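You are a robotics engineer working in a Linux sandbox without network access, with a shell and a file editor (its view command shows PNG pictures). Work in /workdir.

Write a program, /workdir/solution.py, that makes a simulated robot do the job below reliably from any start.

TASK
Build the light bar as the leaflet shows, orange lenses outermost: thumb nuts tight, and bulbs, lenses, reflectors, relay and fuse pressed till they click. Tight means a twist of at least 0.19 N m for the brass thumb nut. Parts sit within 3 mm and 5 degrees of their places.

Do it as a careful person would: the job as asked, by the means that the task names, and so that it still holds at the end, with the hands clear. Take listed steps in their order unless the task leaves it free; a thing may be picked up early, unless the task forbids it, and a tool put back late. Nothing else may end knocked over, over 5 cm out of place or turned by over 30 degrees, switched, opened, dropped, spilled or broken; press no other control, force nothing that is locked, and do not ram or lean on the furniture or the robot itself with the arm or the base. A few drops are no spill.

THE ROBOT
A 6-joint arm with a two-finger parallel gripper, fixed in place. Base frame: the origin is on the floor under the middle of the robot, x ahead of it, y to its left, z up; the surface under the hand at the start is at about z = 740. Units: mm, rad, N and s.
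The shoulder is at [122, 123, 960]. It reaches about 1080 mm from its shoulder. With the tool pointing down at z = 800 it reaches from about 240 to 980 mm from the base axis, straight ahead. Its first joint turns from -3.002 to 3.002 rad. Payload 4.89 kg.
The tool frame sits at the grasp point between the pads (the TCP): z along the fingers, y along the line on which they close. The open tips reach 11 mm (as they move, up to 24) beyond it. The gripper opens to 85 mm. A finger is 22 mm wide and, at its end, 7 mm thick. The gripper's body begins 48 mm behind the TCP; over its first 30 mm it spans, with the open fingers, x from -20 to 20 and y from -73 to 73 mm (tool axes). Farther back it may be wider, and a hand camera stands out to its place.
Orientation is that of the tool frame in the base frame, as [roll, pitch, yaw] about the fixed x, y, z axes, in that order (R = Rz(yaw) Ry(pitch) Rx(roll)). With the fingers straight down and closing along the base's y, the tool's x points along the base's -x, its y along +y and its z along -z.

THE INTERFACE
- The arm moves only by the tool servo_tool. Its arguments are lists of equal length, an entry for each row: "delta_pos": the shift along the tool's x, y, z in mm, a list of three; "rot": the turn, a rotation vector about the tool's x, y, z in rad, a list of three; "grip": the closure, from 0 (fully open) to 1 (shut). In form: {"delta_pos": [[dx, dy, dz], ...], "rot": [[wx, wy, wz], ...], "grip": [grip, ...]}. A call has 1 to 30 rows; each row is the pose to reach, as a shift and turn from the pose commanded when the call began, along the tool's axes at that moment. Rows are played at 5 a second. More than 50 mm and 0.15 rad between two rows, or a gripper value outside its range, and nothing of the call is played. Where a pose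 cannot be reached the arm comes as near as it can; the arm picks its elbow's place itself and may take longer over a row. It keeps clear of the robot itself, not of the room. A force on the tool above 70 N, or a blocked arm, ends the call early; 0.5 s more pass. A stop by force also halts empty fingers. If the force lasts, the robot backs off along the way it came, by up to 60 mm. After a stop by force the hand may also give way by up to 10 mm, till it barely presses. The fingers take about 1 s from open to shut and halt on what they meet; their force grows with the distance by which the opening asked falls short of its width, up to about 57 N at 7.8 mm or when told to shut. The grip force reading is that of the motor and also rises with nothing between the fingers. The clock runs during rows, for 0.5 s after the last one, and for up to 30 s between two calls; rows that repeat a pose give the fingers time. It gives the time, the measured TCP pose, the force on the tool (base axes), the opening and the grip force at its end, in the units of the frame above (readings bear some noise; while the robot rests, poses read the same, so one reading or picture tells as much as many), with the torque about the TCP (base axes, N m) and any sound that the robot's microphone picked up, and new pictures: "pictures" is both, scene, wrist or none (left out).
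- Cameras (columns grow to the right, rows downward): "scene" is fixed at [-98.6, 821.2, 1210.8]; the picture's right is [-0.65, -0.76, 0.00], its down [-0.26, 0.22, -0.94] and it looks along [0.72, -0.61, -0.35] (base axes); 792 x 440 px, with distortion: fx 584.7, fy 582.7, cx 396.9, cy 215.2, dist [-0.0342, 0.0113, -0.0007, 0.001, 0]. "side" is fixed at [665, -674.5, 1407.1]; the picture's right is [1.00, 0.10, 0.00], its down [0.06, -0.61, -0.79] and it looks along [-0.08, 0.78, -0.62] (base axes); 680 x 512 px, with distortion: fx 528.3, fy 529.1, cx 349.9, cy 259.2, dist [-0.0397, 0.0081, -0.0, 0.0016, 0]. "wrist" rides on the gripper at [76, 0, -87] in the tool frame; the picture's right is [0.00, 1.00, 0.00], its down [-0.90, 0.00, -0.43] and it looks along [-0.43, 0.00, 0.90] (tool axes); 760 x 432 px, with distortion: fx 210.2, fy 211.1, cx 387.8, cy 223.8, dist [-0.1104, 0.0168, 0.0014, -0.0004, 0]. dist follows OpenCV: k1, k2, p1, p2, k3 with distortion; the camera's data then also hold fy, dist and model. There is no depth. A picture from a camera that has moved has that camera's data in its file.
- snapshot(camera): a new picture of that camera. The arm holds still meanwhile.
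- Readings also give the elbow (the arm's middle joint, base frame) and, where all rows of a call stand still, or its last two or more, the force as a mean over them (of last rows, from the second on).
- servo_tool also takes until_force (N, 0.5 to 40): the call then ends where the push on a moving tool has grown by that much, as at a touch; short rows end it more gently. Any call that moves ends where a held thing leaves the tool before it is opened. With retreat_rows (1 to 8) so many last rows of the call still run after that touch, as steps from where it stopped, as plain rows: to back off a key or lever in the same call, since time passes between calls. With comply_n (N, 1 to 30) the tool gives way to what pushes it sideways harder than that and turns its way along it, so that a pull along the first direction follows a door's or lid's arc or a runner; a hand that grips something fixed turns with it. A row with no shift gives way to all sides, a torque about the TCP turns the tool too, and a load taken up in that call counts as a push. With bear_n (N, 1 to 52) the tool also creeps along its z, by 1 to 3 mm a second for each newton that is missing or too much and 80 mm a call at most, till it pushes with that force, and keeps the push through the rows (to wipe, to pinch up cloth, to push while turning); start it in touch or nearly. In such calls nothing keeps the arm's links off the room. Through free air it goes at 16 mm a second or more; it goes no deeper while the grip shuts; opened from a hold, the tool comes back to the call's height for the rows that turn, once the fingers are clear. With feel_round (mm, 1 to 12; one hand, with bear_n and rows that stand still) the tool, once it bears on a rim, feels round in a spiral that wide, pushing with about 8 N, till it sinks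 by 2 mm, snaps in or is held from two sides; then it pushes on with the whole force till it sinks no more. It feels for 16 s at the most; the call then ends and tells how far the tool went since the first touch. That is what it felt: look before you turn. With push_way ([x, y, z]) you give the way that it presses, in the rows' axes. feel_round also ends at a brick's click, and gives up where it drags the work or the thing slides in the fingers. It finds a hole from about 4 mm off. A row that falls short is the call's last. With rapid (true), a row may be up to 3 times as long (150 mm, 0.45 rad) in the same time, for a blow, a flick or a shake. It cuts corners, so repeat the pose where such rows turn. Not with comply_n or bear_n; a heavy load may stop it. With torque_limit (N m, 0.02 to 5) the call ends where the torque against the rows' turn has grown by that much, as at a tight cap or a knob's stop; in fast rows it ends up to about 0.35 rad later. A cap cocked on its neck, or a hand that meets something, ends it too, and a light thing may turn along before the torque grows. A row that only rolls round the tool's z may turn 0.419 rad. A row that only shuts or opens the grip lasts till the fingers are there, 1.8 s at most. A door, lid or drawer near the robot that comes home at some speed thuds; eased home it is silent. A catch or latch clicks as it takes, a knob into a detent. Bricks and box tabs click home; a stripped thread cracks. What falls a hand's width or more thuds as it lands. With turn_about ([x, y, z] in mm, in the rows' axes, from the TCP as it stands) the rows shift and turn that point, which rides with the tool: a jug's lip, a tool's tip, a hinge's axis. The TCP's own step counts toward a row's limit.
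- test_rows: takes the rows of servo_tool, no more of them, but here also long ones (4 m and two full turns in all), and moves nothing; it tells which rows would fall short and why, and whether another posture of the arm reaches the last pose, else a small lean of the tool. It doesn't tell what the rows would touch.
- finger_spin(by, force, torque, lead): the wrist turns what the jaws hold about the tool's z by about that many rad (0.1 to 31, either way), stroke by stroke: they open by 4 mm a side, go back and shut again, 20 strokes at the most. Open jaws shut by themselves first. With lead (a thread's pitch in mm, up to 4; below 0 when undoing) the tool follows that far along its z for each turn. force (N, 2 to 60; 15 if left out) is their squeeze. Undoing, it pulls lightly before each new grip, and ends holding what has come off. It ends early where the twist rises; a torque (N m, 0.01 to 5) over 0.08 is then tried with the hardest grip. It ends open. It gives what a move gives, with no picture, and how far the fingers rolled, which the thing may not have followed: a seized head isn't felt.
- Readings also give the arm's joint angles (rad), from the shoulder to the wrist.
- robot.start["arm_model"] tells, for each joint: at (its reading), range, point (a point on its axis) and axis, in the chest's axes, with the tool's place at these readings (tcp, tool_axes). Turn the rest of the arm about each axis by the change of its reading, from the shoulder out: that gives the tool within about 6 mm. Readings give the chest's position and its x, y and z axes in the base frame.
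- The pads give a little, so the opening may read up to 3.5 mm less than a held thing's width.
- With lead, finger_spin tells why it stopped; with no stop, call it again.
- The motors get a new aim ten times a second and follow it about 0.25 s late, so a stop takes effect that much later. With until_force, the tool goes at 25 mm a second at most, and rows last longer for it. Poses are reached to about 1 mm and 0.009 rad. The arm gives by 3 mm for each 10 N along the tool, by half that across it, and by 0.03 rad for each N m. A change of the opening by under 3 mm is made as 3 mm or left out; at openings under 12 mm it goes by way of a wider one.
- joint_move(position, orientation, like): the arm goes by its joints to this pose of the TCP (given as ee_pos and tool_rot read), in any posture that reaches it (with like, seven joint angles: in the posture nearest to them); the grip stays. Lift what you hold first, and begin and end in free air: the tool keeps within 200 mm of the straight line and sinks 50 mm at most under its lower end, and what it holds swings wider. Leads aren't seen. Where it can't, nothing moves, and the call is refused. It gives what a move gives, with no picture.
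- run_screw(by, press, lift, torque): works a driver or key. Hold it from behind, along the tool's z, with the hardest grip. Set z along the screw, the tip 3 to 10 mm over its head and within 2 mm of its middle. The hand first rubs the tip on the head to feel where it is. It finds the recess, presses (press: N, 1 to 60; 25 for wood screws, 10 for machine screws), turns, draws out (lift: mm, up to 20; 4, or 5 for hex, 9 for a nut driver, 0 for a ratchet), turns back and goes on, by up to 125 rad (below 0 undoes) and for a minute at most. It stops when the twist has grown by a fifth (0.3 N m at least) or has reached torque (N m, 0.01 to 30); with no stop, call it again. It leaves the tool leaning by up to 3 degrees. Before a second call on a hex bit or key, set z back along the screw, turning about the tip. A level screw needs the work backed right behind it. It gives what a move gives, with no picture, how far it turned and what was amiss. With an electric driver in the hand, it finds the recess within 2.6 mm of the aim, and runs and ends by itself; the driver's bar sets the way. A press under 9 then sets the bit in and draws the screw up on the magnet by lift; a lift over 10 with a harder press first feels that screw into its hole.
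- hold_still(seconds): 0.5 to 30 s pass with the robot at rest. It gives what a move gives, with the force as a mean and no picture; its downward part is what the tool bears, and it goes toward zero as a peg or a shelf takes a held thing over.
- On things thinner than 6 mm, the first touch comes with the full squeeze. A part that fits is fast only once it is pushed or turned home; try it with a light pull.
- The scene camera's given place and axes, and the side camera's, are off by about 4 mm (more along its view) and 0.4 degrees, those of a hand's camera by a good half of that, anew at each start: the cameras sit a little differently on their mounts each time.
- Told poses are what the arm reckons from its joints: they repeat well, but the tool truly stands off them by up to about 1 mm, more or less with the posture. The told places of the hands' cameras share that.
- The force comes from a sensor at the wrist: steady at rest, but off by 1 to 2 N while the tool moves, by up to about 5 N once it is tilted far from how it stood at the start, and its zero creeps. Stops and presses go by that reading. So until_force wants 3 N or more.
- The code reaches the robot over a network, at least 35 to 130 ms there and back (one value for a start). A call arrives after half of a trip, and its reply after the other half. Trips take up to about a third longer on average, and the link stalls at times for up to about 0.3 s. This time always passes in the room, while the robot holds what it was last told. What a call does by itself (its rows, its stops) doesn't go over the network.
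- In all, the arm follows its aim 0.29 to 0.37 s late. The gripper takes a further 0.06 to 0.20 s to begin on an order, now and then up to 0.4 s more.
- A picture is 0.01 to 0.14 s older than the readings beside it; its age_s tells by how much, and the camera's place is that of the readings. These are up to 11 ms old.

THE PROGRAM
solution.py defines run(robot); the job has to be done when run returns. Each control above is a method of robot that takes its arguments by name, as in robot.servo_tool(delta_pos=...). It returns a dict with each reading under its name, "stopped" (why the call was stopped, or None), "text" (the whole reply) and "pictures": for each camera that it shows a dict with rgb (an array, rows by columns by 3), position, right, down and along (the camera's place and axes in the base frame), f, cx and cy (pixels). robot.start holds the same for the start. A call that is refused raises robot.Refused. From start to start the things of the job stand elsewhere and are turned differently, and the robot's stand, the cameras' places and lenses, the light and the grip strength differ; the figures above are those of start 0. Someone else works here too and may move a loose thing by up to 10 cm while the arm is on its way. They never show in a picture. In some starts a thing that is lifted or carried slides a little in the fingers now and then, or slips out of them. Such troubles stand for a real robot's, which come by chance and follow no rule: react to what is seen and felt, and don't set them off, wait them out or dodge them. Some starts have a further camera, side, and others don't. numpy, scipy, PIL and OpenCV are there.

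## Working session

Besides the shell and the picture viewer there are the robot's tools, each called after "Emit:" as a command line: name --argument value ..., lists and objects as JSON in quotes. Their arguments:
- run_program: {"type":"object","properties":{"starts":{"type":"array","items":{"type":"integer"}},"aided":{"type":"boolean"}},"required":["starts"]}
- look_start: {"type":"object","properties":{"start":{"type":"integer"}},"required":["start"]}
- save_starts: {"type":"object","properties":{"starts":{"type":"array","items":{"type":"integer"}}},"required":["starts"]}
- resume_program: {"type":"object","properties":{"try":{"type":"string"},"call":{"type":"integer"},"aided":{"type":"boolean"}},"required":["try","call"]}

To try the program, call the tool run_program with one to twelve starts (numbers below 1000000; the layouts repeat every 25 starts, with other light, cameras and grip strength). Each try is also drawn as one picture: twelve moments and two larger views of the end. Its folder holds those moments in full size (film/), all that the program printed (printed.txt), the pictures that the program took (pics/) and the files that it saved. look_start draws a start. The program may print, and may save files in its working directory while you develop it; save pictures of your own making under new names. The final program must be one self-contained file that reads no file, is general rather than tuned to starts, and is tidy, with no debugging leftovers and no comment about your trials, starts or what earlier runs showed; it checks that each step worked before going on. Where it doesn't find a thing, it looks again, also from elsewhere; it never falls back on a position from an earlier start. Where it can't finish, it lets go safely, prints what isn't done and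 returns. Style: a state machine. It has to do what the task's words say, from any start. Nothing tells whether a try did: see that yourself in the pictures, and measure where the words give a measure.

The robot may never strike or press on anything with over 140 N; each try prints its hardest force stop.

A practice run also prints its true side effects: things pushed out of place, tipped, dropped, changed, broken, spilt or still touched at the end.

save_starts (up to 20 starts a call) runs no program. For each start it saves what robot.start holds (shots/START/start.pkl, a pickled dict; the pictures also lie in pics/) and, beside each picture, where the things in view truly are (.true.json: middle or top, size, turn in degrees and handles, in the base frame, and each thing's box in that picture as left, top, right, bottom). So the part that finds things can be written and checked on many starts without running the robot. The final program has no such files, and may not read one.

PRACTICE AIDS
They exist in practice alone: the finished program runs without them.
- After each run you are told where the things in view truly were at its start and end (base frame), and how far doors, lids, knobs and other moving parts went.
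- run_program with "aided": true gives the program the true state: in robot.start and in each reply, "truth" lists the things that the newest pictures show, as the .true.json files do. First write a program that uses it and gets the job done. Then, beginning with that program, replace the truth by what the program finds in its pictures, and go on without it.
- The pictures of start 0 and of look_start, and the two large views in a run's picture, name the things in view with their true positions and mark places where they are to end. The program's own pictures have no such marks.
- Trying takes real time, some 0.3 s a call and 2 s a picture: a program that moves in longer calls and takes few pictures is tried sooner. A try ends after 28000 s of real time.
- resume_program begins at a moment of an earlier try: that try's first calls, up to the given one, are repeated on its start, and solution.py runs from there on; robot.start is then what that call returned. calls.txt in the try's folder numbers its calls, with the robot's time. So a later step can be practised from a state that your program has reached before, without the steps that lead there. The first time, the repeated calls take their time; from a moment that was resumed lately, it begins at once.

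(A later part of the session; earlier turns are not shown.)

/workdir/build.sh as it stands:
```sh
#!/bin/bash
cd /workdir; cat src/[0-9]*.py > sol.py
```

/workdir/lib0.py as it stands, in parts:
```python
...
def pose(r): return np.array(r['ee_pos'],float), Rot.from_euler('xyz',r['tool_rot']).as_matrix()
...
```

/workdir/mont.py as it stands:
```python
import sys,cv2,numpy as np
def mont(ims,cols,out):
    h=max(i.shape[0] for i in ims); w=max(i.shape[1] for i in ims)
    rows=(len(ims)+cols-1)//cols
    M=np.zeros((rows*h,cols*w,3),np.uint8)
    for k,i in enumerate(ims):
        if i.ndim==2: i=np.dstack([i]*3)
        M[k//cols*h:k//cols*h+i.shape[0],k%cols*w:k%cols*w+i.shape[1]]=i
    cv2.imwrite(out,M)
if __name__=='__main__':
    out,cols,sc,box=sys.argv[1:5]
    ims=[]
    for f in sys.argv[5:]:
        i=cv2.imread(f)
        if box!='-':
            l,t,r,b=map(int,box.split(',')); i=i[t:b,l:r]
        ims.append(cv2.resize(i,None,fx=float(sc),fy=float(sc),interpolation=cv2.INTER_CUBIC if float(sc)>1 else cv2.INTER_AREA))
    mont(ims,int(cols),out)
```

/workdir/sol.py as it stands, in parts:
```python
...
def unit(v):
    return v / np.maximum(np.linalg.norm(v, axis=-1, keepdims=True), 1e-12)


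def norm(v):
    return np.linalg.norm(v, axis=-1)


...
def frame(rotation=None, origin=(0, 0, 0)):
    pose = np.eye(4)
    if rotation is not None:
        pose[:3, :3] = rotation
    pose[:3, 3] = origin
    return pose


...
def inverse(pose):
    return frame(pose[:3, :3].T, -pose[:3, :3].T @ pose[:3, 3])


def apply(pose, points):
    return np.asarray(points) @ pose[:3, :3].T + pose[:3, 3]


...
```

Emit:
run_program --starts '[0,1,2,3]' --aided true

```text
start 0: the program ran to its end; ended at 61 s after 30 calls; force stops 0; side effects: none; picture: runs/005_start0/film.png
truly, at the start (base frame, mm): white light bar middle [701.0, 177.0, 760.0], turned -92.0 degrees; black gasket middle [825.0, 515.0, 759.0], turned -90.0 degrees; grey lamp back middle [740.0, 515.0, 756.0], turned -90.0 degrees; black gasket middle [836.0, -186.0, 759.0], turned -93.0 degrees; grey lamp back middle [751.0, -182.0, 757.0], turned -93.0 degrees; brass thumb nut middle [593.0, 589.0, 758.0], turned -90.0 degrees; led bulb middle [805.0, 632.0, 747.0], turned 85.0 degrees; brass thumb nut middle [604.0, 490.0, 758.0], turned 83.0 degrees; led bulb middle [540.0, 418.0, 756.0], turned 25.0 degrees; orange lens middle [659.0, 588.0, 763.0], turned -90.0 degrees; red lens middle [659.0, 515.0, 763.0], turned -90.0 degrees; round reflector middle [659.0, 442.0, 754.0], turned -90.0 degrees; blue relay middle [547.0, 458.0, 763.0], turned -176.0 degrees; brass thumb nut middle [539.0, -231.0, 758.0], turned -104.0 degrees; led bulb middle [564.0, -84.0, 756.0], turned -177.0 degrees; brass thumb nut middle [599.0, -120.0, 758.0], turned -94.0 degrees
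truly, at the end (base frame, mm): white light bar middle [701.0, 177.0, 760.0], turned -92.0 degrees; black gasket middle [825.0, 515.0, 759.0], turned -90.0 degrees; grey lamp back middle [740.0, 515.0, 756.0], turned -90.0 degrees; black gasket middle [836.0, -186.0, 759.0], turned -93.0 degrees; grey lamp back middle [751.0, -182.0, 757.0], turned -93.0 degrees; brass thumb nut middle [593.0, 589.0, 758.0], turned -90.0 degrees; led bulb middle [805.0, 632.0, 747.0], turned 85.0 degrees; brass thumb nut middle [604.0, 490.0, 758.0], turned 83.0 degrees; led bulb middle [540.0, 418.0, 756.0], turned 25.0 degrees; orange lens middle [659.0, 588.0, 763.0], turned -90.0 degrees; red lens middle [659.0, 515.0, 763.0], turned -90.0 degrees; round reflector middle [659.0, 442.0, 754.0], turned -90.0 degrees; blue relay middle [547.0, 458.0, 763.0], turned -176.0 degrees; brass thumb nut middle [539.0, -231.0, 758.0], turned -104.0 degrees; led bulb middle [564.0, -84.0, 756.0], turned -177.0 degrees; brass thumb nut middle [599.0, -120.0, 758.0], turned -94.0 degrees

start 1: the program ran to its end; ended at 62 s after 30 calls; force stops 0; side effects: none; picture: runs/005_start1/film.png
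truly, at the start (base frame, mm): white light bar middle [830.0, 211.0, 760.0], turned -90.0 degrees; black gasket middle [927.0, 580.0, 759.0], turned -86.0 degrees; grey lamp back middle [842.0, 574.0, 756.0], turned -86.0 degrees; black gasket middle [925.0, -135.0, 759.0], turned -90.0 degrees; grey lamp back middle [837.0, -185.0, 757.0], turned -94.0 degrees; brass thumb nut middle [705.0, 609.0, 758.0], turned -2.0 degrees; led bulb middle [643.0, 509.0, 756.0], turned 57.0 degrees; brass thumb nut middle [701.0, 549.0, 758.0], turned 121.0 degrees; led bulb middle [658.0, 564.0, 756.0], turned -11.0 degrees; orange lens middle [761.0, 659.0, 763.0], turned -135.0 degrees; red lens middle [761.0, 569.0, 763.0], turned -86.0 degrees; round reflector middle [766.0, 496.0, 754.0], turned -86.0 degrees; blue relay middle [650.0, 458.0, 763.0], turned -96.0 degrees; brass thumb nut middle [588.0, -42.0, 749.0], turned -94.0 degrees; led bulb middle [670.0, -99.0, 756.0], turned 148.0 degrees; brass thumb nut middle [614.0, -250.0, 752.0], turned -2.0 degrees
truly, at the end (base frame, mm): white light bar middle [830.0, 211.0, 760.0], turned -90.0 degrees; black gasket middle [927.0, 580.0, 759.0], turned -86.0 degrees; grey lamp back middle [842.0, 574.0, 756.0], turned -86.0 degrees; black gasket middle [925.0, -135.0, 759.0], turned -90.0 degrees; grey lamp back middle [837.0, -185.0, 757.0], turned -94.0 degrees; brass thumb nut middle [705.0, 609.0, 758.0], turned -2.0 degrees; led bulb middle [643.0, 509.0, 756.0], turned 57.0 degrees; brass thumb nut middle [701.0, 549.0, 758.0], turned 121.0 degrees; led bulb middle [658.0, 564.0, 756.0], turned -11.0 degrees; orange lens middle [761.0, 659.0, 763.0], turned -135.0 degrees; red lens middle [761.0, 569.0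, 763.0], turned -86.0 degrees; round reflector middle [766.0, 496.0, 754.0], turned -86.0 degrees; blue relay middle [650.0, 458.0, 763.0], turned -96.0 degrees; brass thumb nut middle [588.0, -42.0, 749.0], turned -94.0 degrees; led bulb middle [670.0, -99.0, 756.0], turned 148.0 degrees; brass thumb nut middle [614.0, -250.0, 752.0], turned -2.0 degrees

start 2: the program ran to its end; ended at 62 s after 30 calls; force stops 0; side effects: none; picture: runs/005_start2/film.png
truly, at the start (base frame, mm): white light bar middle [664.0, 277.0, 760.0], turned -88.0 degrees; black gasket middle [775.0, 615.0, 759.0], turned -90.0 degrees; grey lamp back middle [690.0, 615.0, 756.0], turned -90.0 degrees; black gasket middle [775.0, -85.0, 759.0], turned -90.0 degrees; grey lamp back middle [690.0, -85.0, 757.0], turned -90.0 degrees; brass thumb nut middle [519.0, 698.0, 758.0], turned 162.0 degrees; led bulb middle [525.0, 651.0, 756.0], turned 118.0 degrees; brass thumb nut middle [535.0, 609.0, 758.0], turned 1.0 degrees; led bulb middle [557.0, 708.0, 756.0], turned 108.0 degrees; orange lens middle [609.0, 688.0, 763.0], turned -90.0 degrees; red lens middle [609.0, 615.0, 763.0], turned -90.0 degrees; round reflector middle [609.0, 542.0, 754.0], turned -90.0 degrees; blue relay middle [456.0, 513.0, 754.0], turned -165.0 degrees; brass thumb nut middle [471.0, -165.0, 750.0], turned 179.0 degrees; led bulb middle [556.0, -152.0, 756.0], turned -6.0 degrees; brass thumb nut middle [447.0, -86.0, 749.0], turned 25.0 degrees
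truly, at the end (base frame, mm): white light bar middle [664.0, 277.0, 760.0], turned -88.0 degrees; black gasket middle [775.0, 615.0, 759.0], turned -90.0 degrees; grey lamp back middle [690.0, 615.0, 756.0], turned -90.0 degrees; black gasket middle [775.0, -85.0, 759.0], turned -90.0 degrees; grey lamp back middle [690.0, -85.0, 757.0], turned -90.0 degrees; brass thumb nut middle [519.0, 698.0, 758.0], turned 162.0 degrees; led bulb middle [525.0, 651.0, 756.0], turned 118.0 degrees; brass thumb nut middle [535.0, 609.0, 758.0], turned 1.0 degrees; led bulb middle [557.0, 708.0, 756.0], turned 108.0 degrees; orange lens middle [609.0, 688.0, 763.0], turned -90.0 degrees; red lens middle [609.0, 615.0, 763.0], turned -90.0 degrees; round reflector middle [609.0, 542.0, 754.0], turned -90.0 degrees; blue relay middle [456.0, 513.0, 754.0], turned -165.0 degrees; brass thumb nut middle [471.0, -165.0, 750.0], turned 179.0 degrees; led bulb middle [556.0, -152.0, 756.0], turned -6.0 degrees; brass thumb nut middle [447.0, -86.0, 749.0], turned 25.0 degrees

start 3: the program ran to its end; ended at 61 s after 30 calls; force stops 0; side effects: none; picture: runs/005_start3/film.png
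truly, at the start (base frame, mm): white light bar middle [778.0, 206.0, 760.0], turned -82.0 degrees; black gasket middle [825.0, 565.0, 759.0], turned -90.0 degrees; grey lamp back middle [740.0, 565.0, 756.0], turned -90.0 degrees; black gasket middle [825.0, -135.0, 759.0], turned -90.0 degrees; grey lamp back middle [740.0, -135.0, 757.0], turned -90.0 degrees; brass thumb nut middle [559.0, 651.0, 758.0], turned 38.0 degrees; led bulb middle [517.0, 549.0, 750.0], turned -150.0 degrees; brass thumb nut middle [593.0, 577.0, 758.0], turned -90.0 degrees; led bulb middle [499.0, 529.0, 747.0], turned -41.0 degrees; orange lens middle [659.0, 638.0, 763.0], turned -90.0 degrees; red lens middle [659.0, 565.0, 763.0], turned -90.0 degrees; round reflector middle [659.0, 492.0, 754.0], turned -90.0 degrees; blue relay middle [580.0, 451.0, 759.0], turned -79.0 degrees; brass thumb nut middle [756.0, -255.0, 752.0], turned -176.0 degrees; led bulb middle [625.0, -86.0, 756.0], turned -129.0 degrees; brass thumb nut middle [593.0, -168.0, 758.0], turned 123.0 degrees
truly, at the end (base frame, mm): white light bar middle [778.0, 206.0, 760.0], turned -82.0 degrees; black gasket middle [825.0, 565.0, 759.0], turned -90.0 degrees; grey lamp back middle [740.0, 565.0, 756.0], turned -90.0 degrees; black gasket middle [825.0, -135.0, 759.0], turned -90.0 degrees; grey lamp back middle [740.0, -135.0, 757.0], turned -90.0 degrees; brass thumb nut middle [559.0, 651.0, 758.0], turned 38.0 degrees; led bulb middle [517.0, 549.0, 750.0], turned -150.0 degrees; brass thumb nut middle [593.0, 577.0, 758.0], turned -90.0 degrees; led bulb middle [499.0, 529.0, 747.0], turned -41.0 degrees; orange lens middle [659.0, 638.0, 763.0], turned -90.0 degrees; red lens middle [659.0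, 565.0, 763.0], turned -90.0 degrees; round reflector middle [659.0, 492.0, 754.0], turned -90.0 degrees; blue relay middle [580.0, 451.0, 759.0], turned -79.0 degrees; brass thumb nut middle [756.0, -255.0, 752.0], turned -176.0 degrees; led bulb middle [625.0, -86.0, 756.0], turned -129.0 degrees; brass thumb nut middle [593.0, -168.0, 758.0], turned 123.0 degrees
```

```bash
cd /workdir; cat > src/20_view.py <<'EOF'
# ---------------------------------------------------------------- pictures

def finger_tip(opening):
    """How far the finger tips stand beyond the TCP: they swing forward on their links as they shut."""
    return np.sqrt(57.5 ** 2 - (opening / 2 - 5.5) ** 2) - 33.0


class Mount:
    """The hand camera's pose in the tool frame; it starts as stated and is then calibrated."""

    STATED = frame(np.column_stack([Y, unit(np.array([-0.9, 0, -0.43])), unit(np.array([-0.43, 0, 0.9]))]),
                   (76, 0, -87))

    def __init__(self):
        self.pose = self.STATED


class View:
    """One picture of the hand camera, with the tool's pose and the fingers' opening at that moment."""

    def __init__(self, picture, position, opening, mount):
        axes = np.column_stack([picture["right"], picture["down"], picture["along"]])
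        self.tool = frame(Rotation.from_matrix(axes @ Mount.STATED[:3, :3].T).as_matrix(), position)
        self.opening, self.mount = opening, mount
        self.focal = np.array([picture["f"], picture.get("fy", picture["f"])])
        self.middle = np.array([picture["cx"], picture["cy"]])
        self.dist = np.array(picture.get("dist", np.zeros(5)), float)
        self.rgb = cv2.GaussianBlur(np.asarray(picture["rgb"], np.float32), (0, 0), 0.6)

    @property
    def camera(self):
        return self.tool @ self.mount.pose

    @property
    def eye(self):
        return self.camera[:3, 3]

    def project(self, points):
        local = apply(inverse(self.camera), points)
        x, y = (np.clip(local[..., i] / np.maximum(local[..., 2], 1.0), -4, 4) for i in (0, 1))
        k1, k2, p1, p2, k3 = self.dist
        r2 = x * x + y * y
        radial = 1 + r2 * (k1 + r2 * (k2 + r2 * k3))
        bent = [x * radial + 2 * p1 * x * y + p2 * (r2 + 2 * x * x),
                y * radial + p1 * (r2 + 2 * y * y) + 2 * p2 * x * y]
        return np.stack(bent, axis=-1) * self.focal + self.middle

    def shows(self, points):
        """Which points lie in the usable part of the picture and aren't hidden by the gripper."""
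        local = apply(inverse(self.camera), points)
        pixel = self.project(points)
        inside = (local[..., 2] > 0.55 * norm(local[..., :2])) & np.all(
            (pixel > 5) & (pixel < np.array(self.rgb.shape[1::-1]) - 6), axis=-1)
        eye = self.mount.pose[:3, 3]
        ray = apply(inverse(self.tool), points) - eye
        half, tip = self.opening / 2, finger_tip(self.opening)
        for plane in (-12, -4, 4, 12):
            share = (plane - eye[0]) / np.minimum(ray[..., 0], -1e-6)
            out, back = np.abs(eye[1] + share * ray[..., 1]) - half, tip - eye[2] - share * ray[..., 2]
            finger = (back > -2) & (out > -2) & (out < 11 + 3 * np.maximum(back - 22, 0))
            inside &= ~((share < 1) & (finger | (back > 52)))
        return inside

    def sample(self, pixels, layer=None):
        grid = pixels.reshape(len(pixels), -1, 2).astype(np.float32)
        layer = self.rgb if layer is None else layer
        values = cv2.remap(layer, grid, None, cv2.INTER_LINEAR, borderMode=cv2.BORDER_REPLICATE)
        return values.reshape(pixels.shape[:-1] + layer.shape[2:])


EOF
./build.sh; cat > dev.py <<'EOF'
from sol import *
import pickle,glob,json,time,sys
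from mont import mont
np.set_printoptions(precision=2,suppress=True,linewidth=170)
def load(s,mount=None):
    f=sorted(glob.glob(f'runs/00[5-7]_start{s}/log.pkl'))[0] if isinstance(s,int) else f'runs/{s}/log.pkl'
    L=pickle.load(open(f,'rb')); m=mount or Mount(); V=[]
    for l in L:
        p=dict(l['pic'])
        if p['rgb'].ndim<3: p['rgb']=cv2.imdecode(p['rgb'],1)
        v=View(p,l['pose'][:3,3] if 'pose' in l else l['p'],l['w'],m); v.tag=l['tag']; v.truth=l.get('truth'); v.told=p['position']; V.append(v)
    return V
def bgr(a): return np.ascontiguousarray(np.clip(a,0,255).astype(np.uint8)[...,::-1])
def table_frame(V):
    g=[np.array(t['centre']) for t in V[0].truth if 'gasket' in t['name']]
    u=unit(g[0]-g[1]); return frame(np.column_stack([np.cross(u,Z),u,Z]),[*((g[0]+g[1])/2)[:2],740])
def mosaic(V,F,xs,ys,z):
    P=apply(F,np.stack(np.broadcast_arrays(xs[:,None],ys[None],z),-1))
    best=np.full(P.shape[:2],1e9); im=np.zeros(P.shape)
    for v in V:
        d=np.where(v.shows(P),norm(P-v.eye),1e10); m=d<best; best[m]=d[m]; im[m]=v.sample(v.project(P))[m]
    return im
EOF
python3 -c "
from dev import *
ims=[]
for s in range(4):
    V=load(s); F=table_frame(V)
    ims.append(bgr(mosaic([v for v in V if v.tag=='survey'],F,np.arange(80,-370,-1.),np.arange(600,-600,-1.),18)))
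    o=np.vstack([cv2.resize(bgr(v.rgb),None,fx=.5,fy=.5) for v in (V[1],V[-3])])
    ims[-1]=np.hstack([ims[-1][:432],o])
mont(ims,1,'v/a.png')
"
```

```text
(no output)
```

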